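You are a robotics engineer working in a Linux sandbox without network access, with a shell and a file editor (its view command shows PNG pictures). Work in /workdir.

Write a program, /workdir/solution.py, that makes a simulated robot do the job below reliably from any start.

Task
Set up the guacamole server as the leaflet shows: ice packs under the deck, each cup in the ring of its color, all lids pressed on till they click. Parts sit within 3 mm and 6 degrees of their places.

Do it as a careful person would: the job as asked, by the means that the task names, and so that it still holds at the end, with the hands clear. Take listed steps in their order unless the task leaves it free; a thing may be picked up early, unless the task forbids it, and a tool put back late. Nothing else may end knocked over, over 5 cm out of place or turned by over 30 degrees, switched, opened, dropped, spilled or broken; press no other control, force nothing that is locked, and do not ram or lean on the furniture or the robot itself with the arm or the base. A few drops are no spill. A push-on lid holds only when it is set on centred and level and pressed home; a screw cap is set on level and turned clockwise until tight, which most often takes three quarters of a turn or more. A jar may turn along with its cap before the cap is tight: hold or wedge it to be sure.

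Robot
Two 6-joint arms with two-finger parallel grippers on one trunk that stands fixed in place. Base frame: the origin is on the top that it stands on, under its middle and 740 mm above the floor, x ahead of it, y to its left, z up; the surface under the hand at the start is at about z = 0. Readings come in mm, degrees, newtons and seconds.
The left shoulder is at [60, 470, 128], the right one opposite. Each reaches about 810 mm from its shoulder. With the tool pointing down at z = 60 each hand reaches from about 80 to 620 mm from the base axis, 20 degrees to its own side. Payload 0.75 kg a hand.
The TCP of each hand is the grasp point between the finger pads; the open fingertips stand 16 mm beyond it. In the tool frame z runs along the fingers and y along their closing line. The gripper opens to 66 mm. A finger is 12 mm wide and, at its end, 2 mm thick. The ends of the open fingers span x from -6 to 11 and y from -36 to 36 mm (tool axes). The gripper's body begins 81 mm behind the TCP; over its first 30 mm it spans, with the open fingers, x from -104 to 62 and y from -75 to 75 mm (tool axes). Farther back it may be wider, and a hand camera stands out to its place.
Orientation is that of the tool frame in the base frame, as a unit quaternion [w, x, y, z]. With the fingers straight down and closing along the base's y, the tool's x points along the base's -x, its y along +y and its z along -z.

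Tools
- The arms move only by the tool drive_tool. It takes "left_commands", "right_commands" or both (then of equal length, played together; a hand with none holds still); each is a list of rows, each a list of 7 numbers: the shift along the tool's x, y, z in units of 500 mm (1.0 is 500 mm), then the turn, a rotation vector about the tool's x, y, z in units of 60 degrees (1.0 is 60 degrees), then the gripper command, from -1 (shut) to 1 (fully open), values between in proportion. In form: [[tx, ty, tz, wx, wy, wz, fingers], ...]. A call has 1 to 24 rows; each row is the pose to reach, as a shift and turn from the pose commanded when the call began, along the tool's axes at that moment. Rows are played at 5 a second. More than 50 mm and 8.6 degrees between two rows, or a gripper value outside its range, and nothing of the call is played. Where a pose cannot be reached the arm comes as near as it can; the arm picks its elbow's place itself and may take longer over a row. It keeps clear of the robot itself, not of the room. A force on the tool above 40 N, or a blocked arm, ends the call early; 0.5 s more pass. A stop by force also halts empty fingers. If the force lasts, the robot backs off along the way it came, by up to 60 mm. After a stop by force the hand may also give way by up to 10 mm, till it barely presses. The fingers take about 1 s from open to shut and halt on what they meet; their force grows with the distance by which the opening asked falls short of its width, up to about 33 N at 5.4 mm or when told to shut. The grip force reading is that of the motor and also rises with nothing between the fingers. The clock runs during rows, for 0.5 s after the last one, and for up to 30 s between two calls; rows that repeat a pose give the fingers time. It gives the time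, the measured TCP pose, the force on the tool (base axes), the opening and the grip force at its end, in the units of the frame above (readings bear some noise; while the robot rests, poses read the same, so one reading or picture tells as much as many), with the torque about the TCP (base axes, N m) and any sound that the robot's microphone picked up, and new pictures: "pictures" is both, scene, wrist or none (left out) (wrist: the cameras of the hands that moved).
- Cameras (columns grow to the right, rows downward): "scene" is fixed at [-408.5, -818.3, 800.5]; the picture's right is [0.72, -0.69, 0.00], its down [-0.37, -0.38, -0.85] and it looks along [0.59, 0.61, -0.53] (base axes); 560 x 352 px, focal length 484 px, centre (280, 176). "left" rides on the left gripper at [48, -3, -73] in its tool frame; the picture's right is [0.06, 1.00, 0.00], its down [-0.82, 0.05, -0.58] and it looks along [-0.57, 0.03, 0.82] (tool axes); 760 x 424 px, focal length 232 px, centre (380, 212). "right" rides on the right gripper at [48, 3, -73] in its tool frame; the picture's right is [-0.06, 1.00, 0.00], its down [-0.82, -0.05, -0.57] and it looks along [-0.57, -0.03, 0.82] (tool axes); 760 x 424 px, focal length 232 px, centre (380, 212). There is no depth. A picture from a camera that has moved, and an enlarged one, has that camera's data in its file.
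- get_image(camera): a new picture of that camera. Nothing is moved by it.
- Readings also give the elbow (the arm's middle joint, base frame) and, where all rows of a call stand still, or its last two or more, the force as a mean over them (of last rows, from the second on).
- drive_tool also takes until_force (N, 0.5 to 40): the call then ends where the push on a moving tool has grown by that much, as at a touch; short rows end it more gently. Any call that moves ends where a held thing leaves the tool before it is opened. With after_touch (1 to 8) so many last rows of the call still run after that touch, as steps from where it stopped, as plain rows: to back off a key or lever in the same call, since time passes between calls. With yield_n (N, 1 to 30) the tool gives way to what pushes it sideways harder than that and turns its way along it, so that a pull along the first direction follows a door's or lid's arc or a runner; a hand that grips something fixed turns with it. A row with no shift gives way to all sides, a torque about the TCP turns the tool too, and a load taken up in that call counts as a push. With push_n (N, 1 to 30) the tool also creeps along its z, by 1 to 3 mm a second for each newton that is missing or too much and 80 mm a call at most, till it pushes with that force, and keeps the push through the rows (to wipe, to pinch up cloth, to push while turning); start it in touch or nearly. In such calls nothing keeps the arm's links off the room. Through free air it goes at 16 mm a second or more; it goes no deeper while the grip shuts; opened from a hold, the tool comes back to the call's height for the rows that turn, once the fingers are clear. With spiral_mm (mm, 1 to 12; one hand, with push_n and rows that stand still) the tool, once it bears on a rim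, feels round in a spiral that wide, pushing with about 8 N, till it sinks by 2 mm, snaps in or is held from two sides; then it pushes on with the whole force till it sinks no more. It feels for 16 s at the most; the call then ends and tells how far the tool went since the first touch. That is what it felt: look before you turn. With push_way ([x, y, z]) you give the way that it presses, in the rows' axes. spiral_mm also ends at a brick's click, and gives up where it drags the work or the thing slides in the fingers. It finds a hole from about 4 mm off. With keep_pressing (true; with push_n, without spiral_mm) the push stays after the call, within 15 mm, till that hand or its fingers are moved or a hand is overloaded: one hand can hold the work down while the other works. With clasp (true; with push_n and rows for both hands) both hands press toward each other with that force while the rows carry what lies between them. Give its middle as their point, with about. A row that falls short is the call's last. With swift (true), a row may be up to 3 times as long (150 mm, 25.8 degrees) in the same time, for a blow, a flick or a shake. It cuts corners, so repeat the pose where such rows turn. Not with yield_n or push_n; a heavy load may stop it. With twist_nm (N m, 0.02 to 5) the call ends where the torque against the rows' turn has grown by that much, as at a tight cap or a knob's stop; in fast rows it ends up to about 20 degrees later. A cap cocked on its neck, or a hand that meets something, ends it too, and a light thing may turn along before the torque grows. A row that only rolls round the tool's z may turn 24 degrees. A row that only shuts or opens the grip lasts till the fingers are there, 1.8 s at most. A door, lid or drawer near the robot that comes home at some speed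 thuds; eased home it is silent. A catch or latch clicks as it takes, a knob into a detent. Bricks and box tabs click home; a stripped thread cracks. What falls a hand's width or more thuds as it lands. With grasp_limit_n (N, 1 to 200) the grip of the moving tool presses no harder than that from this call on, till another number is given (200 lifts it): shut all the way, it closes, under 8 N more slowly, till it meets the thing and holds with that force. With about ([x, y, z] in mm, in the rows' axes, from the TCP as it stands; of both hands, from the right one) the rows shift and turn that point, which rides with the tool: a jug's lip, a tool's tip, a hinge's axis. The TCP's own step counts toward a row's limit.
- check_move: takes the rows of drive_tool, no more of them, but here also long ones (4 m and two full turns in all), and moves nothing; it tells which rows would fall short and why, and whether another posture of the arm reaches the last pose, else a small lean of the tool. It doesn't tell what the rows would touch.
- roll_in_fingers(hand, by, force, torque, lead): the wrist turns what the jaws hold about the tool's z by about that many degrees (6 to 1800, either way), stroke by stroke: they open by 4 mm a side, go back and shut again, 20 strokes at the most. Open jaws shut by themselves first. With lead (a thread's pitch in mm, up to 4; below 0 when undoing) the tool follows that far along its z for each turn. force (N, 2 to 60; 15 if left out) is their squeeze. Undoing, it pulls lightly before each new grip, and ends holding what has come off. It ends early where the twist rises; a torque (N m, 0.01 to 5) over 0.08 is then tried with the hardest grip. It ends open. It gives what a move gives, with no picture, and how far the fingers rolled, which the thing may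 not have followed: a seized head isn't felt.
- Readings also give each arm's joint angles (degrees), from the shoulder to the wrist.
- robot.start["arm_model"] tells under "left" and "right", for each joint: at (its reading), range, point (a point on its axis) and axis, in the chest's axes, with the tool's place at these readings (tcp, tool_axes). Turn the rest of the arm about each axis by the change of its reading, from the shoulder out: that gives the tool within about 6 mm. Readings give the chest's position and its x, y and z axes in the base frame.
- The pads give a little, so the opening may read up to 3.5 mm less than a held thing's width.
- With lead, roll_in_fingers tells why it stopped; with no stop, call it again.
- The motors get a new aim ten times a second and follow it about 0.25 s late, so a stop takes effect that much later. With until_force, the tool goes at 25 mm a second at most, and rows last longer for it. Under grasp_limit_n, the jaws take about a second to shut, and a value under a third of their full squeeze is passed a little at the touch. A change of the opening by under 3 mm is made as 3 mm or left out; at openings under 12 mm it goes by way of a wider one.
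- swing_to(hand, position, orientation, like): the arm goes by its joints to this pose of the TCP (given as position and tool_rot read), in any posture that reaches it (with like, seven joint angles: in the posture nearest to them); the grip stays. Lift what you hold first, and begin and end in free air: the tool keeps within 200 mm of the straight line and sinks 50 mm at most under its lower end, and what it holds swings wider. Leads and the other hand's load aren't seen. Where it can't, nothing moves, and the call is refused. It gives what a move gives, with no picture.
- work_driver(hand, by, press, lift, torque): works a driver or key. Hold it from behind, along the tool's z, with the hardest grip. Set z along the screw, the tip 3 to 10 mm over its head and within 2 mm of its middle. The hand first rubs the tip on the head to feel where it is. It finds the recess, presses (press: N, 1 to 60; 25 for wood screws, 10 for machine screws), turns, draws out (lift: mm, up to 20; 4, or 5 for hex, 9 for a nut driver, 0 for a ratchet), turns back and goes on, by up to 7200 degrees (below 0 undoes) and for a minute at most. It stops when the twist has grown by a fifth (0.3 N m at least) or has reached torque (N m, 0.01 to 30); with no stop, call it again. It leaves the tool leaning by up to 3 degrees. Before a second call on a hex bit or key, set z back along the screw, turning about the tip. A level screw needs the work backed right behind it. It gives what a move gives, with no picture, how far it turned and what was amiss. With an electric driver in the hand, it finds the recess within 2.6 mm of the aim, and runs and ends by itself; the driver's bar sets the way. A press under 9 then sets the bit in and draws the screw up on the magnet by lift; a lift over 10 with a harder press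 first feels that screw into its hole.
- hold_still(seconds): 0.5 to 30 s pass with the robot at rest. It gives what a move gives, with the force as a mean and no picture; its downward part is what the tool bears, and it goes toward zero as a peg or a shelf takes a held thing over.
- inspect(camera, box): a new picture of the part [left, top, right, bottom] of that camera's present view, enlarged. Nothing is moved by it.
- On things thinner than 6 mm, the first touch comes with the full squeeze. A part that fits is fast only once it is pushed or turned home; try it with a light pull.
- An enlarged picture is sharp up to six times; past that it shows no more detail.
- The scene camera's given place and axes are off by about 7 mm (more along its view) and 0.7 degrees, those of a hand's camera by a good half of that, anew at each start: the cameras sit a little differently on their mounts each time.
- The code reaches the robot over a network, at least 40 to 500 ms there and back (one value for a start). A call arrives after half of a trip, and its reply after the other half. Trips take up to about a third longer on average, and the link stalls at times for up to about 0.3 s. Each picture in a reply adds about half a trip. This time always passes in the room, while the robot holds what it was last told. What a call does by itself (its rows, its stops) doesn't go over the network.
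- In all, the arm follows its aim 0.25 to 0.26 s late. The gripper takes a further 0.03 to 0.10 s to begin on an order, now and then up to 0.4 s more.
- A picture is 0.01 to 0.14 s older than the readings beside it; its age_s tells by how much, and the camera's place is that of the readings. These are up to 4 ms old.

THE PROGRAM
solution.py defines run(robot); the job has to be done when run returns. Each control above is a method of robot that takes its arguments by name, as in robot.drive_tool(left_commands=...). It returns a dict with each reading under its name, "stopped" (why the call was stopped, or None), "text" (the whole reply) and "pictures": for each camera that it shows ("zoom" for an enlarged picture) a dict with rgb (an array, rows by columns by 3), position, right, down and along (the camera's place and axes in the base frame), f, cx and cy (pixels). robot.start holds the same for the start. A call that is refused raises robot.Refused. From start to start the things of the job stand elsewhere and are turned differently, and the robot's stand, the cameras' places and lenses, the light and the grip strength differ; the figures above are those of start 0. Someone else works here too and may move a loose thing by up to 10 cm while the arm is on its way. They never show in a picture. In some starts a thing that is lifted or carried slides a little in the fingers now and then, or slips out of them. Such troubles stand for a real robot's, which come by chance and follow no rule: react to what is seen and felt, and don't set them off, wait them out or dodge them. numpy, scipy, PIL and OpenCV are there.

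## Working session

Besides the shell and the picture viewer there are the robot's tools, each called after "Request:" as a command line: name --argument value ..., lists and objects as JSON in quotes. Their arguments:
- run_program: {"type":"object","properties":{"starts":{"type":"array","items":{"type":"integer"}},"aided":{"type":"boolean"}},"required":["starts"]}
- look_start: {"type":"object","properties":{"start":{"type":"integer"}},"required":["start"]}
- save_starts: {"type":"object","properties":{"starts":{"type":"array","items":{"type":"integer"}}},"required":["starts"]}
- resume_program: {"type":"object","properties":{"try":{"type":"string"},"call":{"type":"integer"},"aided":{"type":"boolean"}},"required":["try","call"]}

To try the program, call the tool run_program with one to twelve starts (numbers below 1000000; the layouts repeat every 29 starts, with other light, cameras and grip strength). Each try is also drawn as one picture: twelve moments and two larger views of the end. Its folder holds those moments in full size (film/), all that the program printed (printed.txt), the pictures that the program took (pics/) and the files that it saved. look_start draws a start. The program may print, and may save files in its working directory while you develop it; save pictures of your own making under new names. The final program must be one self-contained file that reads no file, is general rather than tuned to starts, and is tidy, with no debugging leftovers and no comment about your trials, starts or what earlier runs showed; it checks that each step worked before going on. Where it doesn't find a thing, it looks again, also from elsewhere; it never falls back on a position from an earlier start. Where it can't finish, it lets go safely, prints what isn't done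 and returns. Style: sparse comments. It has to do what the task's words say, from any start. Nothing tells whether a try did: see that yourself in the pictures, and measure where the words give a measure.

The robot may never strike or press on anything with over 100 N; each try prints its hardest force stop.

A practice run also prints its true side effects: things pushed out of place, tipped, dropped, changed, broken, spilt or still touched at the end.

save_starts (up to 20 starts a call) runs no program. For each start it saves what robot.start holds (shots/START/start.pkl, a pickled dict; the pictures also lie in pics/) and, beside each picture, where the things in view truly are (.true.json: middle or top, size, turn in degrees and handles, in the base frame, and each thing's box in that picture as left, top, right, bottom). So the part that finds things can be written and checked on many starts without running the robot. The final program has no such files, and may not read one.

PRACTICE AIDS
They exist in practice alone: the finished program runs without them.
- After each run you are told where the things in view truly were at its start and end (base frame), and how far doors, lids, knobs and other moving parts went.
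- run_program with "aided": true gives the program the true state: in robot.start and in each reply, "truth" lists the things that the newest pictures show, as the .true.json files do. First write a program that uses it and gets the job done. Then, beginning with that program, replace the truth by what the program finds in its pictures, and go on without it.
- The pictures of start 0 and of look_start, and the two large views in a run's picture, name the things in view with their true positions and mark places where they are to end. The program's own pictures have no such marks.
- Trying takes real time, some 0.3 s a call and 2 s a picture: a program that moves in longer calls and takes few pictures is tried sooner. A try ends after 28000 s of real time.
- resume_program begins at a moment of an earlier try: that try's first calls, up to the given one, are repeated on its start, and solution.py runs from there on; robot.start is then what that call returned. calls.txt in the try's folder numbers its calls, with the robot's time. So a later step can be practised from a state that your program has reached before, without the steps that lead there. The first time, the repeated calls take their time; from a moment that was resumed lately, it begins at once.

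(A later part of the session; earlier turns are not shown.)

Request:
run_program --starts '[1001,1002,1003,1004,1005,1006]'

```text
start 1001: the program ran to its end; ended at 756 s after 461 calls; force stops 0; side effects: none; picture: runs/047_start1001/film.png
truly, at the start (base frame, mm): ice tub middle [235.0, -111.0, 25.0], turned 1.0 degrees; ice pack middle [450.0, 265.0, 10.0], turned -13.0 degrees; ice pack middle [431.0, 88.0, 10.0], turned -113.0 degrees; cup deck middle [251.0, 318.0, 18.0], turned 24.0 degrees; green cup middle [29.0, -182.0, 23.0], turned 4.0 degrees; red cup middle [339.0, -407.0, 23.0], turned 172.0 degrees; purple cup middle [553.0, -317.0, 23.0], turned 113.0 degrees; yellow cup middle [649.0, -350.0, 23.0], turned 15.0 degrees; white cup middle [417.0, -294.0, 23.0], turned -80.0 degrees; cup lid middle [451.0, -113.0, 11.0], turned 114.0 degrees; cup lid middle [305.0, -246.0, 11.0], turned -86.0 degrees; cup lid middle [204.0, -346.0, 11.0], turned 18.0 degrees; cup lid middle [447.0, -416.0, 11.0], turned -101.0 degrees; cup lid middle [203.0, 96.0, 11.0], turned -59.0 degrees; tall glass middle [427.0, -498.0, 45.0], turned -90.0 degrees; pit collar middle [342.0, -493.0, 12.0], turned -90.0 degrees
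truly, at the end (base frame, mm): ice tub middle [235.0, -111.0, 25.0], turned 1.0 degrees; cup deck middle [235.0, -111.0, 61.0], turned 1.0 degrees; green cup middle [235.0, -64.0, 51.0], turned -71.0 degrees; red cup middle [163.0, -66.0, 51.0], turned 174.0 degrees; purple cup middle [306.0, -63.0, 51.0], turned 159.0 degrees; yellow cup middle [163.0, -145.0, 51.0], turned 47.0 degrees; white cup middle [308.0, -142.0, 51.0], turned -65.0 degrees; cup lid middle [306.0, -63.0, 78.0], turned 132.0 degrees; cup lid middle [163.0, -66.0, 78.0], turned -69.0 degrees; cup lid middle [308.0, -142.0, 78.0], turned 19.0 degrees; cup lid middle [163.0, -145.0, 78.0], turned -71.0 degrees; cup lid middle [235.0, -64.0, 78.0], turned -58.0 degrees; tall glass middle [342.0, -580.0, 45.0], turned -90.0 degrees; pit collar middle [342.0, -493.0, 12.0], turned -90.0 degrees; pit collar middle [254.0, -493.0, 12.0], turned -90.0 degrees; tall glass middle [427.0, -498.0, 45.0], turned -90.0 degrees
The server is set up.

start 1002: the program ran to its end; ended at 787 s after 463 calls; force stops 0; side effects: none; picture: runs/047_start1002/film.png
truly, at the start (base frame, mm): ice tub middle [257.0, -31.0, 25.0], turned -164.0 degrees; ice pack middle [412.0, 244.0, 10.0], turned 25.0 degrees; ice pack middle [451.0, 84.0, 10.0], turned 168.0 degrees; cup deck middle [210.0, 273.0, 18.0], turned -77.0 degrees; green cup middle [353.0, -199.0, 23.0], turned -72.0 degrees; red cup middle [133.0, -207.0, 23.0], turned 131.0 degrees; purple cup middle [493.0, -228.0, 23.0], turned -89.0 degrees; yellow cup middle [396.0, -395.0, 23.0], turned 75.0 degrees; white cup middle [352.0, -289.0, 23.0], turned 74.0 degrees; cup lid middle [230.0, -198.0, 11.0], turned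 -100.0 degrees; cup lid middle [255.0, -291.0, 11.0], turned -88.0 degrees; cup lid middle [265.0, -406.0, 11.0], turned -3.0 degrees; cup lid middle [600.0, -333.0, 11.0], turned -28.0 degrees; cup lid middle [460.0, -82.0, 11.0], turned -51.0 degrees; guacamole server leaflet middle [638.0, -31.0, 133.0], turned -90.0 degrees; tall glass middle [427.0, -498.0, 45.0], turned -90.0 degrees
truly, at the end (base frame, mm): ice tub middle [257.0, -31.0, 25.0], turned -164.0 degrees; ice pack middle [310.0, -17.0, 16.0], turned 16.0 degrees; ice pack middle [205.0, -48.0, 16.0], turned -164.0 degrees; cup deck middle [257.0, -31.0, 61.0], turned -164.0 degrees; green cup middle [271.0, -75.0, 51.0], turned -67.0 degrees; red cup middle [339.0, -56.0, 51.0], turned 116.0 degrees; purple cup middle [200.0, -96.0, 51.0], turned -74.0 degrees; yellow cup middle [317.0, 20.0, 51.0], turned 92.0 degrees; white cup middle [179.0, -20.0, 51.0], turned 120.0 degrees; cup lid middle [179.0, -20.0, 78.0], turned -85.0 degrees; cup lid middle [339.0, -56.0, 78.0], turned -73.0 degrees; cup lid middle [271.0, -75.0, 78.0], turned -32.0 degrees; cup lid middle [200.0, -96.0, 78.0], turned 137.0 degrees; cup lid middle [317.0, 20.0, 78.0], turned -34.0 degrees; pit collar middle [342.0, -493.0, 12.0], turned -90.0 degrees; tall glass middle [342.0, -580.0, 45.0], turned -90.0 degrees
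Trying again: the right hand was stopped: stopped in row 8 (right hand): the held thing left the tool; the commanded pose is now the measured one
The server is set up.

start 1003: the program ran to its end; ended at 848 s after 449 calls; force stops 0; side effects: none; picture: runs/047_start1003/film.png
truly, at the start (base frame, mm): ice tub middle [215.0, -14.0, 25.0], turned -144.0 degrees; ice pack middle [397.0, 311.0, 10.0], turned -12.0 degrees; ice pack middle [453.0, 39.0, 10.0], turned -166.0 degrees; cup deck middle [174.0, 247.0, 18.0], turned -165.0 degrees; green cup middle [428.0, -299.0, 23.0], turned 164.0 degrees; red cup middle [60.0, -253.0, 23.0], turned -61.0 degrees; purple cup middle [199.0, -386.0, 23.0], turned -81.0 degrees; yellow cup middle [466.0, -197.0, 23.0], turned -79.0 degrees; white cup middle [338.0, -240.0, 23.0], turned 9.0 degrees; cup lid middle [252.0, -198.0, 11.0], turned -90.0 degrees; cup lid middle [217.0, -290.0, 11.0], turned -75.0 degrees; cup lid middle [310.0, -334.0, 11.0], turned -167.0 degrees; cup lid middle [475.0, -386.0, 11.0], turned -89.0 degrees; cup lid middle [468.0, -106.0, 11.0], turned 11.0 degrees; lever rod middle [377.0, 726.0, 7.0], turned 90.0 degrees; pit collar middle [254.0, -493.0, 12.0], turned -90.0 degrees
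truly, at the end (base frame, mm): ice tub middle [215.0, -14.0, 25.0], turned -144.0 degrees; ice pack middle [260.0, 19.0, 16.0], turned 37.0 degrees; ice pack middle [171.0, -47.0, 16.0], turned 36.0 degrees; cup deck middle [215.0, -14.0, 61.0], turned -144.0 degrees; green cup middle [241.0, -52.0, 51.0], turned -161.0 degrees; red cup middle [301.0, -10.0, 51.0], turned -85.0 degrees; purple cup middle [183.0, -94.0, 51.0], turned -31.0 degrees; yellow cup middle [254.0, 54.0, 51.0], turned -25.0 degrees; white cup middle [137.0, -30.0, 51.0], turned 30.0 degrees; cup lid middle [254.0, 54.0, 78.0], turned -85.0 degrees; cup lid middle [137.0, -30.0, 78.0], turned -39.0 degrees; cup lid middle [241.0, -52.0, 78.0], turned -131.0 degrees; cup lid middle [183.0, -94.0, 78.0], turned -22.0 degrees; cup lid middle [301.0, -10.0, 78.0], turned 33.0 degrees; pit collar middle [342.0, -493.0, 12.0], turned -90.0 degrees; tall glass middle [342.0, -580.0, 45.0], turned -90.0 degrees
The server is set up.

start 1004: the program ran to its end; ended at 748 s after 468 calls; force stops 0; side effects: none; picture: runs/047_start1004/film.png
truly, at the start (base frame, mm): ice tub middle [307.0, -20.0, 25.0], turned -90.0 degrees; ice pack middle [471.0, 213.0, 10.0], turned 178.0 degrees; ice pack middle [463.0, 35.0, 10.0], turned 31.0 degrees; cup deck middle [270.0, 277.0, 18.0], turned -74.0 degrees; green cup middle [330.0, -190.0, 23.0], turned 7.0 degrees; red cup middle [339.0, -393.0, 23.0], turned -127.0 degrees; purple cup middle [530.0, -313.0, 23.0], turned 33.0 degrees; yellow cup middle [469.0, -182.0, 23.0], turned -41.0 degrees; white cup middle [400.0, -275.0, 23.0], turned -81.0 degrees; cup lid middle [133.0, -101.0, 11.0], turned 157.0 degrees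; cup lid middle [283.0, -293.0, 11.0], turned -96.0 degrees; cup lid middle [165.0, -220.0, 11.0], turned 68.0 degrees; cup lid middle [458.0, -412.0, 11.0], turned -109.0 degrees; cup lid middle [481.0, -93.0, 11.0], turned -90.0 degrees; tall glass middle [427.0, -498.0, 45.0], turned -90.0 degrees; pit collar middle [342.0, -493.0, 12.0], turned -90.0 degrees
truly, at the end (base frame, mm): ice tub middle [307.0, -20.0, 25.0], turned -90.0 degrees; cup deck middle [307.0, -20.0, 61.0], turned -90.0 degrees; green cup middle [353.0, -19.0, 51.0], turned 8.0 degrees; red cup middle [353.0, 52.0, 51.0], turned 37.0 degrees; purple cup middle [352.0, -91.0, 51.0], turned 61.0 degrees; yellow cup middle [273.0, 53.0, 51.0], turned -7.0 degrees; white cup middle [274.0, -92.0, 51.0], turned -65.0 degrees; cup lid middle [273.0, 53.0, 78.0], turned -173.0 degrees; cup lid middle [274.0, -92.0, 78.0], turned -81.0 degrees; cup lid middle [353.0, -19.0, 78.0], turned 52.0 degrees; cup lid middle [352.0, -91.0, 78.0], turned -80.0 degrees; cup lid middle [353.0, 52.0, 78.0], turned -60.0 degrees; pit collar middle [254.0, -493.0, 12.0], turned -90.0 degrees; pit collar middle [342.0, -493.0, 12.0], turned -90.0 degrees; tall glass middle [342.0, -580.0, 45.0], turned -90.0 degrees; tall glass middle [427.0, -498.0, 45.0], turned -90.0 degrees
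The server is set up.

start 1005: the program ran to its end; ended at 1003 s after 503 calls; force stops 0; side effects: none; picture: runs/047_start1005/film.png
truly, at the start (base frame, mm): ice tub middle [319.0, 98.0, 25.0], turned -87.0 degrees; ice pack middle [464.0, 492.0, 10.0], turned 22.0 degrees; ice pack middle [479.0, 92.0, 10.0], turned 5.0 degrees; cup deck middle [281.0, 384.0, 18.0], turned 77.0 degrees; green cup middle [375.0, -203.0, 23.0], turned 57.0 degrees; red cup middle [555.0, -192.0, 23.0], turned -3.0 degrees; purple cup middle [136.0, -188.0, 23.0], turned -111.0 degrees; yellow cup middle [165.0, 14.0, 23.0], turned -76.0 degrees; white cup middle [132.0, 99.0, 23.0], turned 104.0 degrees; cup lid middle [237.0, -95.0, 11.0], turned -117.0 degrees; cup lid middle [248.0, -197.0, 11.0], turned -90.0 degrees; cup lid middle [219.0, -291.0, 11.0], turned -125.0 degrees; cup lid middle [564.0, -306.0, 11.0], turned -44.0 degrees; cup lid middle [480.0, -85.0, 11.0], turned -160.0 degrees; pit collar middle [342.0, -393.0, 12.0], turned -90.0 degrees; pit collar middle [254.0, -393.0, 12.0], turned -90.0 degrees
truly, at the end (base frame, mm): ice tub middle [319.0, 97.0, 25.0], turned -87.0 degrees; cup deck middle [319.0, 97.0, 61.0], turned -87.0 degrees; green cup middle [366.0, 99.0, 51.0], turned -90.0 degrees; red cup middle [362.0, 170.0, 51.0], turned -149.0 degrees; purple cup middle [368.0, 26.0, 51.0], turned -148.0 degrees; yellow cup middle [283.0, 167.0, 51.0], turned -32.0 degrees; white cup middle [290.0, 22.0, 51.0], turned 137.0 degrees; cup lid middle [283.0, 167.0, 78.0], turned -72.0 degrees; cup lid middle [366.0, 99.0, 78.0], turned 108.0 degrees; cup lid middle [368.0, 26.0, 78.0], turned -32.0 degrees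; cup lid middle [290.0, 22.0, 78.0], turned 4.0 degrees; cup lid middle [362.0, 170.0, 78.0], turned -95.0 degrees; tall glass middle [342.0, -480.0, 45.0], turned -90.0 degrees; pit collar middle [254.0, -480.0, 12.0], turned -90.0 degrees; tall glass middle [427.0, -480.0, 45.0], turned -90.0 degrees; pit collar middle [254.0, -393.0, 12.0], turned -90.0 degrees
The server is set up.

start 1006: the program ran to its end; ended at 912 s after 476 calls; force stops 1, the hardest at 40 N; side effects: none; picture: runs/047_start1006/film.png
truly, at the start (base frame, mm): ice tub middle [237.0, 63.0, 25.0], turned -179.0 degrees; ice pack middle [462.0, 269.0, 10.0], turned -172.0 degrees; ice pack middle [433.0, 55.0, 10.0], turned -29.0 degrees; cup deck middle [239.0, 285.0, 18.0], turned 15.0 degrees; green cup middle [342.0, -135.0, 23.0], turned -76.0 degrees; red cup middle [305.0, -395.0, 23.0], turned -66.0 degrees; purple cup middle [447.0, -219.0, 23.0], turned -122.0 degrees; yellow cup middle [323.0, -302.0, 23.0], turned 89.0 degrees; white cup middle [647.0, -258.0, 23.0], turned 79.0 degrees; cup lid middle [143.0, -184.0, 11.0], turned -130.0 degrees; cup lid middle [146.0, -321.0, 11.0], turned 107.0 degrees; cup lid middle [242.0, -182.0, 11.0], turned -74.0 degrees; cup lid middle [435.0, -331.0, 11.0], turned 20.0 degrees; cup lid middle [492.0, -130.0, 11.0], turned -90.0 degrees; guacamole server leaflet middle [638.0, 25.0, 133.0], turned -90.0 degrees; tall glass middle [427.0, -498.0, 45.0], turned -90.0 degrees
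truly, at the end (base frame, mm): ice tub middle [237.0, 63.0, 25.0], turned -179.0 degrees; cup deck middle [237.0, 63.0, 61.0], turned 1.0 degrees; green cup middle [236.0, 109.0, 51.0], turned -85.0 degrees; red cup middle [165.0, 106.0, 51.0], turned 99.0 degrees; purple cup middle [309.0, 109.0, 51.0], turned -95.0 degrees; yellow cup middle [166.0, 28.0, 51.0], turned 104.0 degrees; white cup middle [310.0, 30.0, 51.0], turned 55.0 degrees; cup lid middle [236.0, 109.0, 78.0], turned -129.0 degrees; cup lid middle [166.0, 28.0, 78.0], turned 138.0 degrees; cup lid middle [309.0, 109.0, 78.0], turned -64.0 degrees; cup lid middle [310.0, 30.0, 78.0], turned 67.0 degrees; cup lid middle [165.0, 106.0, 78.0], turned -57.0 degrees; pit collar middle [342.0, -493.0, 12.0], turned -90.0 degrees; tall glass middle [342.0, -580.0, 45.0], turned -90.0 degrees; pit collar middle [254.0, -493.0, 12.0], turned -90.0 degrees; tall glass middle [427.0, -498.0, 45.0], turned -90.0 degrees
Trying again: the right hand was stopped: stopped in row 2 (right hand): the force on the tool passed its limit at 40 N (the readings are from after the stop); the commanded pose is now the measured one
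The server is set up.
```

```bash
cd /workdir; ls runs | tail -8; cat runs/047_start1006/printed.txt; grep -n -i "stop" runs/047_start1006/calls.txt | head -30; wc -l runs/047_start1006/calls.txt; diff solution.py tmp/final_a.py && echo same
```

```text
046_start79
046_start80
047_start1001
047_start1002
047_start1003
047_start1004
047_start1005
047_start1006
Trying again: the right hand was stopped: stopped in row 2 (right hand): the force on the tool passed its limit at 40 N (the readings are from after the stop); the commanded pose is now the measured one
The server is set up.
476 runs/047_start1006/calls.txt
same
```

```bash
cd /workdir; cat runs/047_start1002/printed.txt; grep -n -i "stop\|slip\|thud" runs/047_start1002/calls.txt | head -30; ls runs/047_start1002; ls dev; cat build.sh
```

```text
Trying again: the right hand was stopped: stopped in row 8 (right hand): the held thing left the tool; the commanded pose is now the measured one
The server is set up.
calls.txt
film
film.png
pics
printed.txt
solution.py
core0.py
dbg.py
ed.py
kin0.py
off.py
p1_base.py
p2_vision.py
p2b_spot.py
p3_arm.py
p4_task.py
raw.py
rep.sh
resume.py
seg.py
sum.py
x0.py
x1.py
x2.py
x3.py
x4.py
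xh.py
#!/bin/bash
cd /workdir
if [ "$1" = final ]; then cat dev/p1_base.py dev/p3_arm.py dev/p2_vision.py dev/p2b_spot.py dev/p4_task.py | grep -v '#D$' > solution.py
else cat dev/p1_base.py dev/p3_arm.py dev/p2_vision.py dev/p2b_spot.py dev/p4_task.py dev/dbg.py > solution.py; fi
python -c "import ast;ast.parse(open('solution.py').read())" && wc -l solution.py
```

```bash
cd /workdir; cut -c1-170 runs/047_start1006/calls.txt | head -30; grep -n -i "force\|limit" runs/047_start1006/calls.txt | cut -c1-250 | head -30; ls runs/047_start1006/pics | wc -l
```

```text
1 1.0 s swing_to
2 3.4 s drive_tool
3 4.4 s swing_to
4 6.5 s drive_tool
5 7.5 s drive_tool
6 11.9 s drive_tool
7 13.3 s drive_tool
8 14.3 s drive_tool
9 17.0 s drive_tool
10 18.0 s drive_tool
11 21.3 s drive_tool
12 22.2 s drive_tool
13 26.4 s drive_tool
14 28.7 s drive_tool
15 29.6 s drive_tool
16 32.2 s drive_tool
17 33.1 s drive_tool
18 37.5 s drive_tool
19 39.5 s drive_tool
20 40.5 s drive_tool
21 43.1 s drive_tool
22 44.1 s drive_tool
23 47.5 s drive_tool
24 48.5 s drive_tool
25 51.0 s drive_tool
26 54.1 s drive_tool
27 55.1 s drive_tool
28 59.3 s drive_tool
29 60.6 s drive_tool
30 61.6 s drive_tool
208
```

```bash
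cd /workdir; cat dev/p4_task.py
```

```text
# ---------------------------------------------------------------- the job

# x, y, z, heading and lean of the hand
SURVEY = {'left': [(440, 170, 200, 0, 0), (400, 200, 220, -110, -15), (280, 100, 200, -70, -15),
                   (200, 180, 220, -10, -25), (100, 260, 210, -150, -10), (230, 300, 170, -120, -25),
                   (310, 420, 240, 10, -25), (400, 380, 230, 50, -20), (530, 450, 200, -10, 0)],
          'right': [(460, -130, 200, 0, 0), (420, -150, 220, 110, -10), (280, -50, 200, 70, -5),
                    (130, -200, 220, 10, -20), (100, -260, 210, 150, -10), (220, -200, 170, 120, -25),
                    (310, -250, 240, -10, -25), (420, -290, 230, 60, -20), (520, -300, 200, 0, 5),
                    (290, -420, 220, 0, -5)]}
MIDDLE = np.array([320., 0., 200.])
BULGES = [0 * UP] + [turn(z=heading) @ [size, 0, 0] for size in (35, 70) for heading in range(0, 360, 60)]

# where along the part and how high the fingertips hold it, its top, the fingers' opening before and on it,
# how far it sinks into its seat and may seem to fall short, and how freely it may shift and turn in the fingers
Grip = collections.namedtuple('Grip', 'y tips top opening width sink slack play')
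GRIPS = {'pack': Grip(0, 8, 20, 66, 51.3, 5, 2.2, (3, .7, 3, 1, 5, 1)),
         'deck': Grip(-19, 17, 35, 40, 11.6, 8, 2.2, (3, .7, 3, 1, 5, 1)),
         'cup': Grip(0, 31, 46, 66, 55.6, 26, 3.6, (3, .7, 2, 1, 3, 1)),
         'lid': Grip(0, 14, 21, 40, 14.3, 7, 3, (3, .7, 1, .3, .3, .3)),
         'closed cup': Grip(0, 53, 60, 40, 14.3, 26, 3.6, (3, .7, 2, 1, 4, 1))}
TIP_CLEARANCE = 5  # over the foot of a knob or handle
BODY = np.array([(x, side * y, z) for side in (-1, 1) for x, y, z in [
    (-104, 26, -92), (-113, 26, -113), (-70, 26, -105), (-40, 26, -83), (28, 75, -72), (-28, 75, -72), (28, 40, -72),
    (-28, 40, -72), (52, 10, -70), (62, 10, -80), (-35, 25, -160), (0, 30, -200)]])
FINGER = np.vstack([np.linspace((8, 2.5, 16), (23, 29, -48), 9), np.linspace((-4, 2.5, 16), (-25, 24, -48), 9)])
STANDING = (10, 10, .4, .2, .2, 5)
IN_RING = (1.5, 1.5, 1, .3, .3, .3)
ANYHOW = (5, 5, 5, 5, 5, 5)


def grasp_on(kind, heading, lean):
    """The tool's pose in the part's own axes."""
    R, grip = pointing(heading, lean), GRIPS[kind]
    pad, lowest = R @ [1.5, 0, 10], min((R @ [x, 0, 16])[2] for x in (-5, 8))
    return frame((-pad[0], grip.y - pad[1], grip.tips - lowest), R)


def turns_of(kind):
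    return [flat(0, 0, 0, yaw) for yaw in range(0, 360, SYMMETRY.get(kind, 15))]


def hand_points(opening):
    finger = FINGER + [0, opening / 2, 0]
    return np.vstack([BODY, finger, finger * [1, -1, 1]])


class Job:
    def __init__(self, robot):
        self.robot = robot
        self.arms = [Arm(robot, hand) for hand in SHOULDERS]
        self.things, self.clutter = [], None

    @property
    def clicks(self):
        return sum(arm.clicks for arm in self.arms)

    def parts(self, kind, colour=None):
        return [thing for thing in self.things if (thing.kind, thing.colour) == (kind, colour)]

    def load_of(self, arm):
        return next((thing for thing in self.things if thing.base is arm), None)

    def free_arm(self, place):
        return min((arm for arm in self.arms if not self.load_of(arm)),
                   key=lambda arm: abs(norm(arm.shoulder[:2] - place) - 350) + 120 * arm.parked)

    # ---- moving about

    def crowding(self, points, without=None, room=14):
        """A cost that grows as the points come closer to anything than room."""
        gaps = [thing.gap(points).min() for thing in self.things if thing is not without
                and norm(points[:, :2] - thing.place, axis=1).min() < thing.radius + room]
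        if self.clutter:
            gaps += [self.clutter.gap(points).min() - 6, points[:, 2].min() * 2]
        return sum(max(room - gap, 0) ** 2 for gap in gaps) / 16

    def go(self, arm, T):
        """Takes the clearest way to T, with the other arm out of the way."""
        for other in self.arms:
            if other is not arm:
                self.park(other)
        self.cross(arm, T)

    def cross(self, arm, T):
        arm.sync()
        load, points = self.load_of(arm), hand_points(max(arm.width, arm.opening))
        if load:
            points = np.vstack([points, apply(inv(arm.pose), load.hull())])
        near = norm(offset(T, arm.goal)[[0, 1, 5]]) < 25
        least, best = np.inf, None
        for height, bulge in itertools.product(range(0 if near else 105, 231, 25), BULGES):
            cost = (height + norm(bulge)) / 40
            if cost < least:
                poses = arm.route(T, height, bulge)
                cost += self.crowding(np.vstack([apply(P, points) for P in poses]), load, 8 if near else 24)
                cost += 10 * max(0, -min(arm.leeway(P) for P in poses[::2]))
                if cost < least:
                    least, best = cost, poses
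        log('  route', arm.hand, least, T[:3, 3], best[7][:3, 3], 'ODD' * int(least > 25))  #D
        arm.parked = False
        arm.travel(best + [T], 30 if load else 40)

    def park(self, arm):
        if not arm.parked:
            R = turn(z=-arm.q[0]) @ arm.goal[:3, :3] if self.load_of(arm) else pointing(0)
            self.cross(arm, frame(arm.shoulder + [240, 0, 130], R))
            arm.parked = True

    def view(self, arm, point, height, twist=0, back=0):
        """A picture from above the point, or from that far before it."""
        arm.opening = FULL_OPENING
        R = pointing(bearing(point - arm.shoulder) + twist)
        best = point + height * UP + back * R[:, 0]
        poses = [arm.within_reach(frame(best + share * (MIDDLE - best), R)) for share in (0, 0.1, 0.2, 0.35, 0.5, 0.7)]
        self.go(arm, min(poses, key=lambda T: self.crowding(apply(T, BODY), room=30) + max(3 - arm.leeway(T), 0)))
        return arm.look()

    def views_round(self, place):
        arm = self.free_arm(place)
        return [self.view(arm, np.append(place, 0), 150, twist, 50) for twist in (-100, 0, 100)]

    # ---- finding the parts

    def sweep(self, twist=0):
        shots = []
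        for arm in self.arms:
            if not self.load_of(arm):
                arm.opening = FULL_OPENING
                for *point, heading, lean in SURVEY[arm.hand]:
                    self.go(arm, frame(point, pointing(heading + twist, lean)))
                    shots.append(arm.look())
        return shots

    def collect(self, shots, least):
        """Adds the parts that are still missing."""
        for kind, colour, count in PARTS:
            for _, thing in spot(kind, colour, shots, least=least) if len(self.parts(kind, colour)) < count else []:
                if len(self.parts(kind, colour)) < count and all(norm(t.place - thing.place) > 45 for t in self.things):
                    self.things.append(thing)

    def survey(self):
        """Finds the parts and, from their pictures, the errors of the arms' readings."""
        shots = [Shot(arm, self.robot.start['pictures'][arm.hand]) for arm in self.arms]
        for shot in shots:
            fit_mount(shot)
        for twist, least in ((0, 0.57), (25, 0.5), (-25, 0.4)):
            fresh = self.sweep(twist)
            shots += fresh
            if not self.things:
                rough_calibration(self.arms, shots)
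            self.collect(fresh if twist else shots, least)
            fine_calibration(self.arms, shots, self.things)
            self.things = [thing for thing in self.things if support(thing, fresh, self.things) > 0.7 * least]
            missing = [f'{colour or "a"} {kind}' for kind, colour, count in PARTS
                       if len(self.parts(kind, colour)) < count]
            if not missing:
                break
            log('ODD missing', missing)  #D
        else:
            raise Trouble('not found: ' + ', '.join(missing))
        for tub, arm in itertools.product(self.parts('tub'), self.arms[::-1]):
            shots += [self.view(arm, tub.pose[:3, 3], height, twist) for height, twist in ((130, -25), (170, 25))]
        fine_calibration(self.arms, shots, self.things)
        self.clutter = Clutter(shots, self.things)
        note('survey', job=self, shots=shots)  #D

    def guesses(self, thing, shots):
        """Poses to try: where the part was, round about, and with several views also on top of others or fallen."""
        before, region = thing.pose, thing.place + [[-170], [170]]
        yield before
        twins = [other for other in self.parts(thing.kind, thing.colour) if other is not thing]
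        twins += [other for other in self.things if (thing.kind, other.kind) == ('lid', 'closed cup')]
        for floor in [before[2, 3]] * int(before[2, 3] > 20) + [0] + [25, 55, 75] * (len(shots) > 1):
            for _, found in spot(thing.kind, thing.colour, shots, region, floor)[:5]:
                if all(norm(twin.place - found.place) > 25 for twin in twins):
                    yield min((found.pose @ Z for Z in turns_of(thing.kind)), key=lambda T: norm(offset(T, before)))
        if len(shots) > 2 and thing.colour:
            thing.pose = before
            yield from fallen_poses(thing, shots, self.things)

    def locate(self, thing, shots):
        """Fits a part to the pictures; tells whether it is found."""
        before = thing.pose
        for guess in self.guesses(thing, shots):
            for spread in (STANDING, ANYHOW)[:len(shots)]:
                thing.pose = guess
                share = fit(thing, shots, spread, self.things, frame(guess[:3, 3]))
                note('locate' if guess is before or norm(offset(guess, before)) < 1e-6 else 'locate2', thing=thing, share=share, before=before, job=self)  #D
                if share > (0.45 if thing.tipped else 0.6):
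                    return True
        thing.pose = before
        return False

    def still_there(self, thing, shot):
        seen = Thing(thing.kind, thing.pose, thing.colour)
        others = [other for other in self.things if other is not thing]
        share = fit(seen, [shot], (5, 5, 1, .3, .3, 3), others, frame(thing.pose[:3, 3]))
        log('  still', thing.name, share, offset(seen.pose, thing.pose), 'ODD' * int(share < 0.55))  #D
        return share > 0.35 and norm(seen.place - thing.place) < 5

    def follow_up(self, thing, shots):
        """Takes a closer look wherever the pictures show something like the part; tells whether it is found."""
        kind = 'blob' if thing.colour else thing.kind
        sightings = [seen for floor in (0, 45) for seen in spot(kind, thing.colour, shots, floor=floor, least=0.42)]
        known = [self.clutter] + [other for other in self.things if thing not in (other, other.base)]
        tried = []
        for _, found in sorted(sightings, key=lambda seen: -seen[0]):
            middle = apply(found.pose, [26 * UP])
            if len(tried) < 4 and all(other.gap(middle)[0] > 14 for other in known + tried):
                tried.append(found)
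                thing.pose = found.pose
                if self.locate(thing, self.views_round(found.place)):
                    return True
        return False

    def search(self, thing):
        """Looks for a part from several sides where it was, then near by, then all over the table."""
        neighbours = [other for other in self.things if other is not thing and not other.base
                      and norm(other.place - thing.place) < other.radius + 110]
        shots = self.views_round(thing.place)
        if not (self.locate(thing, shots) or self.follow_up(thing, shots) or self.follow_up(thing, self.sweep())):
            raise Trouble(f'the {thing.name} is not to be seen')
        for other in neighbours:
            if support(other, shots, self.things) < 0.4:
                self.locate(other, shots)

    def see_in_hand(self, arm, thing, shot):
        """Finds how the part lies in the fingers."""
        grip, before = GRIPS[thing.kind], thing.pose
        if not self.holds_on(arm):
            raise Trouble(f'the {thing.name} slipped out')
        share = fit(thing, [shot], grip.play, pivot=arm.pose @ frame(PADS), reaches=(18, 13, 9, 6, 4, 3, 2, 2))
        note('in hand', thing=thing, share=share, before=before, job=self)  #D
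        if share < 0.35:
            thing.pose = before
        arm.tip = thing.on_base[:3, 3]

    def holds_on(self, arm):
        load = self.load_of(arm)
        return load and arm.width > GRIPS[load.kind].width - 5

    # ---- planning

    def effort(self, arm, thing, T):
        """How awkward it is to hold the part with the tool at T; infinite when out of reach."""
        leeway = arm.leeway(T)
        if leeway < 3:
            return np.inf
        q = arm.joints_for(T)
        return (self.crowding(apply(T, hand_points(GRIPS[thing.kind].opening)), thing) + max(14 - leeway, 0) / 2
                + max(56 - q[2], 0) / 6 + max(44 - q[2], 0) * 1.5 + abs(q[5]) / 60 + abs(q[3]) / 15
                + ((180 - tilt_of(T)) / 18) ** 2 + (20 * T[2, 1]) ** 2)

    def holds(self, thing, poses):
        """For each arm and way to hold the part in one of the poses: the least effort and the grasp."""
        best, most = {}, 60 if thing.tipped else 30
        for pose, arm, lean in itertools.product(poses, self.arms, range(-most, most + 1, 10)):
            if norm(pose[:2, 3] - arm.shoulder[:2]) < 620 + 3.5 * (abs(lean) + tilt_of(pose)):
                for heading in (90, -90) if thing.kind in SYMMETRY else bearing(pose[2]) + np.arange(0, 360, 15):
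                    grasp = grasp_on(thing.kind, heading, lean)
                    cost = self.effort(arm, thing, pose @ grasp)
                    key = arm, lean, heading if thing.kind == 'deck' else 0
                    if cost < best.get(key, [np.inf])[0]:
                        best[key] = cost, grasp
        return best

    def free_spots(self, thing, region):
        ghost, spots = Thing(thing.kind, frame()), []
        yaws = range(0, SYMMETRY.get(thing.kind, 1), 30)
        for point, yaw in itertools.product(ground(region, 30).reshape(-1, 3), yaws):
            ghost.pose = flat(*point, yaw)
            points = np.vstack([ghost.hull(), ghost.hull(-20)]) * [1, 1, 0] + 9 * UP
            inside = any(abs(apply(inv(t.pose), point)[:2] / [115, 83]).max() < 1 for t in self.things
                         if t.kind in ('tub', 'deck') and t is not thing)
            if not inside and self.crowding(points, thing, 16) == 0:
                spots.append(ghost.pose)
        return spots

    def plan(self, thing, targets):
        """The arm, the grasp, and a spot on the table if the part has to be taken anew from there."""
        def link(picks, puts):
            return min([(picks[key][0] + puts[key][0], key[0], picks[key][1]) for key in picks if key in puts],
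                       key=lambda way: way[0], default=(np.inf, None, None))

        picks, puts = self.holds(thing, [thing.pose]), self.holds(thing, targets)
        ways = [(*link(picks, puts), None)]
        if ways[0][0] > 10 + sum(min([cost for cost, _ in end.values()], default=0) for end in (picks, puts)):
            spots = self.free_spots(thing, [[90, -210], [520, 211]])
            for pose in sorted(spots, key=lambda T: max(norm(T[:3, 3] - arm.shoulder) for arm in self.arms))[:40]:
                middle = self.holds(thing, [pose])
                cost, arm, grasp = link(picks, middle)
                ways.append((cost + link(middle, puts)[0] + 8, arm, grasp, pose))
        cost, *way = min(ways, key=lambda way: way[0])
        log('plan', thing.name, thing.place, 'direct', ways[0][0], 'best', cost, 'ODD' * int(cost > 30), way[0] and way[0].hand, way[0] and 180 - tilt_of(way[1]), way[2] is not None and way[2][:2, 3])  #D
        if cost == np.inf:
            raise Trouble(f'the {thing.name} or its place is out of reach')
        return way

    # ---- handling

    def approach(self, thing, targets):
        """Brings open fingers to just above the part, following it if it is moved; returns the plan."""
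        grip = GRIPS[thing.kind]
        clear = grip.top - grip.tips + 20 * thing.tipped
        whole_in_view = frame((20 * (thing.kind == 'pack'), 0, 0))
        for attempt in range(6):
            arm, grasp, handover = self.plan(thing, targets)
            before, arm.opening = thing.pose, grip.opening
            self.go(arm, arm.within_reach(arm.above(before @ grasp, clear + 42) @ whole_in_view))
            if not self.locate(thing, [arm.look()]):
                self.search(thing)
            if norm(offset(thing.pose, before)) < 10:
                T, arm.opening = thing.pose @ grasp, grip.opening
                self.go(arm, arm.above(T, clear + 34))
                if not arm.lower(T, (clear + 18, clear + 6)):
                    raise Trouble(f'the fingers met something above the {thing.name}')
                if attempt > 2 or self.still_there(thing, arm.look()):
                    return arm, grasp, handover
                arm.lift(30)
        raise Trouble(f'the {thing.name} does not stay put')

    def pick(self, thing, targets):
        """Picks the part up; returns the arm and the spot for a handover, if any."""
        arm, grasp, handover = self.approach(thing, targets)
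        grip, T = GRIPS[thing.kind], thing.pose @ grasp
        if not arm.lower(T, [5]):
            raise Trouble(f'the fingers came down on the {thing.name}')
        if arm.touches(T, (2.5, 0)) and grip.opening < FULL_OPENING:
            log('touch', arm.way_to(T)[2])  #D
            thing.pose = raised(thing.pose, TIP_CLEARANCE - arm.way_to(T)[2])
            arm.relax()
        arm.grip(0, 6)
        log('gripped', thing.name, arm.width, offset(arm.pose, thing.pose @ grasp))  #D
        if abs(arm.width - grip.width) > 3.5:
            raise Trouble(f'the fingers missed the {thing.name}')
        thing.ride_on(arm)
        thing.on_base = frame((thing.on_base @ grasp)[:3, 3] * [1, 0, 1]) @ inv(grasp)
        arm.tip = thing.on_base[:3, 3]
        arm.lift(grip.sink + 30)
        self.see_in_hand(arm, thing, arm.look())
        return arm, handover

    def best_pose(self, arm, thing, poses):
        """The pose, of these and their like, that the held part is easiest brought to."""
        cost, pose = min(((self.effort(arm, thing, T @ Z @ inv(thing.on_base)), T @ Z) for T in poses
                          for Z in turns_of(thing.kind)), key=lambda way: way[0], default=(np.inf, None))
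        if cost == np.inf:
            raise Trouble(f'the {thing.name} cannot be brought there as it is held')
        return pose

    def release(self, arm, thing, pose):
        arm.relax()
        thing.ride_on(None)
        thing.pose, arm.tip = pose, PADS
        arm.grip(min(FULL_OPENING, arm.width + 10), 4)
        arm.lift(26)

    def set_down(self, arm, thing, spots):
        pose = self.best_pose(arm, thing, spots)
        T = pose @ inv(thing.on_base)
        self.go(arm, arm.above(T, 35))
        arm.lower(T, (20, 8, 0))
        arm.press([3, 3])
        self.release(arm, thing, pose)

    def insert(self, arm, thing, T, slack):
        """Lowers the held part until the tool is at T; where it does not get there, it is lifted again."""
        grip = GRIPS[thing.kind]
        if arm.lower(T, [height for height in grip.sink + np.array([19, 11, 5, -8]) if height > 0]):
            arm.move(T, 4)
            arm.press([1.5, 1.5] if thing.kind == 'lid' else [3, 5, 5])
            note('down', thing=thing, arm=arm, T=T)  #D
            if arm.rub_in(T, slack):
                return True
        arm.move(arm.above(T, max(grip.sink + 16, 10 - arm.way_to(T)[2])), 10)
        return False

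    def seat(self, arm, thing, base, seats):
        """Puts the held part into its seat on the base, again and again until it goes all the way."""
        grip, searched, failures = GRIPS[thing.kind], False, 0
        for _ in range(5):
            before = base.pose
            seat = inv(before) @ self.best_pose(arm, thing, [before @ S for S in seats])
            self.go(arm, arm.above(before @ seat @ inv(thing.on_base), grip.sink + 32))
            shot = arm.look()
            self.see_in_hand(arm, thing, shot)
            if self.locate(base, [shot]) or searched:
                if norm(offset(base.pose, before)) > 8:
                    continue
                if thing.kind == 'pack':  # it hides most of the tub, so the earlier views count for more
                    base.pose = nudged(before, 0.3 * offset(base.pose, before))
                aside = frame(turn(z=137 * failures) @ [1.3 * (failures > 1), 0, 0])
                slack = min(grip.slack + 0.6 * failures, 4.5)
                if self.insert(arm, thing, aside @ base.pose @ seat @ inv(thing.on_base), slack):
                    return self.release(arm, thing, base.pose @ seat)
                failures += 1
            log('ODD search base', base.name, failures)  #D
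            self.search(base)
            searched = True
        raise Trouble(f'the {thing.name} does not go into its place')

    def click_on(self, arm, lid, clicks):
        """Presses on the knob with the shut fingertips, harder and harder, until the lid clicks."""
        R = arm.goal[:3, :3]
        lowest = np.array([np.clip(2.5 - 60 * R[2, 0], -3, 8), 0, 16])
        T = frame(apply(lid.pose, GRIPS['lid'].top * UP), R) @ frame(-lowest)
        arm.grip(0, 2)
        if arm.lower(T, (15, 9)):
            arm.move(arm.above(T, 1), 3)
            for force in range(7, 34, 3):
                log('  press', force, arm.way_to(T), arm.force)  #D
                if self.clicks > clicks or norm(arm.force) > 34 or arm.way_to(T)[2] > 6:
                    break
                arm.press([force - 1.5, force, force])
            arm.press([8, 3])
        arm.move(arm.above(T, 20), 8)

    def sits(self, thing, base, seat):
        """Checks by sight that the part is in its seat; in doubt it looks from other sides too."""
        arm, shots, on_base = self.free_arm(thing.place), [], inv(base.pose) @ thing.pose
        for twist in (0, 50, -50):
            shots.append(self.view(arm, apply(base.pose @ seat, GRIPS[thing.kind].top * UP), 110, twist))
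            if thing.kind != 'deck':
                self.locate(base, shots)
            before = base.pose @ on_base  #D
            thing.pose = base.pose @ on_base
            if thing.colour:
                share = fit(thing, shots, IN_RING, self.things, reaches=(4, 3, 2, 2))
            else:
                share = fit(thing, shots, ANYHOW, self.things)
            note('sits', thing=thing, share=share, before=before, job=self)  #D
            wanted = (base.pose @ seat)[:3, 3]
            aside, rise = norm(thing.place - wanted[:2]), thing.hull()[:32, 2].max() - wanted[2]
            log('SITS', thing.name, share, aside, rise, 'ODD' * (len(shots) > 1))  #D
            if share > 0.5 and aside < 2.7 and rise < 2.4:
                if thing.kind != 'deck':
                    thing.pose = base.pose @ on_base
                return True
        return False

    def back_off(self, arm):
        """Lifts the hand and empties it: what it still holds is set on a free spot."""
        thing = self.load_of(arm)
        if self.holds_on(arm):
            arm.lift(20)
            spots = self.free_spots(thing, np.clip(thing.place + [[-400], [400]], [90, -400], [480, 520]))
            spots.sort(key=lambda T: norm(T[:2, 3] - thing.place) / 2 + abs(norm(T[:3, 3] - arm.shoulder) - 400))
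            self.set_down(arm, thing, spots[:30])
        elif not arm.parked:
            if thing:
                thing.ride_on(None)
                thing.pose, arm.tip = flat(*thing.place, 0, bearing(thing.pose[:3, 0])), PADS
            arm.grip(min(arm.width + 20, FULL_OPENING))
            arm.lift(40)

    def recover(self):
        for arm in self.arms:
            for _ in range(3):
                try:
                    self.back_off(arm)
                    break
                except Trouble as trouble:
                    print('While backing off:', trouble)

    def bring(self, thing, base, seats):
        """One try to bring the part into one of the seats on the base; after a mishap the part is found anew."""
        clicks = self.clicks
        try:
            for _ in range(3):
                arm, handover = self.pick(thing, [base.pose @ seat for seat in seats])
                if handover is None:
                    self.seat(arm, thing, base, seats)
                    if thing.kind == 'lid' and self.clicks == clicks:
                        self.click_on(arm, thing, clicks)
                    else: log('early snap ODD' * (thing.kind == 'lid'))  #D
                    if self.clicks > clicks if thing.kind == 'lid' else self.sits(thing, base, seats[0]):
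                        return True
                    raise Trouble(f'the {thing.name} is not home')
                self.set_down(arm, thing, [handover])
        except Trouble as trouble:
            print('Trying again:', trouble)
            log('TROUBLE', trouble)  #D
            clicked = thing.kind == 'lid' and self.clicks > clicks
            if clicked:
                thing.ride_on(None)
            self.recover()
            if clicked:
                return True
            self.search(thing)
        return False

    # ---- the steps of the leaflet

    def install(self, thing, base, seats):
        thing.ride_on(None)
        if not any(self.bring(thing, base, seats) for _ in range(6)):
            raise Trouble(f'the {thing.name} could not be put in its place')

    def nearest_loose(self, kind, place):
        return min((part for part in self.parts(kind) if not part.base), key=lambda part: norm(part.place - place))

    def put_packs(self):
        tub = self.parts('tub')[0]
        for bay in sorted((flat(x, 0, 6) for x in (-55, 55)), key=lambda S: (tub.pose @ S)[1, 3]):
            pack = self.nearest_loose('pack', (tub.pose @ bay)[:2, 3])
            self.install(pack, tub, [bay])
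            pack.ride_on(tub)

    def put_deck(self):
        tub, deck = self.parts('tub')[0], self.parts('deck')[0]
        self.install(deck, tub, [S for S in (flat(0, 0, 43, yaw) for yaw in (0, 180)) if (tub.pose @ S)[0, 1] > -0.4])
        tub.ride_on(deck)

    def cups(self):
        return [thing for colour in RINGS for thing in self.things if thing.colour == colour]

    def secure(self, cup):
        """Puts the cup in its ring unless it is seen to be there; tells whether it was."""
        deck, ring = self.parts('deck')[0], flat(*RINGS[cup.colour], -15)
        if cup.base is deck:
            if self.sits(cup, deck, ring):
                return True
            print(f'The {cup.name} has left its ring.')
            self.search(cup)
        self.install(cup, deck, [ring])
        cup.ride_on(deck)
        return False

    def put_cups(self):
        for cup in self.cups():
            self.secure(cup)

    def put_lids(self):
        deck = self.parts('deck')[0]
        for cup in sorted(self.cups(), key=lambda cup: -cup.place[1]):
            for _ in range(6):
                lid = self.nearest_loose('lid', cup.place)
                if norm(lid.place - cup.place) > 45:
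                    self.secure(cup)
                if self.bring(lid, deck, [flat(*RINGS[cup.colour], LID_ON_CUP - 14)]):
                    break
            else:
                raise Trouble(f'the {cup.name} could not be closed')
            self.things.remove(lid)
            cup.kind = 'closed cup'
            self.secure(cup)

    def review(self):
        if not any(all(self.secure(cup) for cup in self.cups()) for _ in range(4)):
            raise Trouble('the cups do not stay in their rings')


def run(robot):
    job = Job(robot)
    steps = [('finding the parts', job.survey), ('ice packs', job.put_packs), ('deck', job.put_deck),
             ('cups', job.put_cups), ('lids', job.put_lids), ('last check', job.review)]
    try:
        while steps:
            steps[0][1]()
            del steps[0]
        print('The server is set up.')
    except Exception as error:
        log(traceback.format_exc())  #D
        print(f'Not done: {", ".join(name for name, _ in steps)} ({error}).')
        job.recover()
    for arm in job.arms:
        try:
            job.park(arm)
        except Trouble as trouble:
            print('While parking:', trouble)
```

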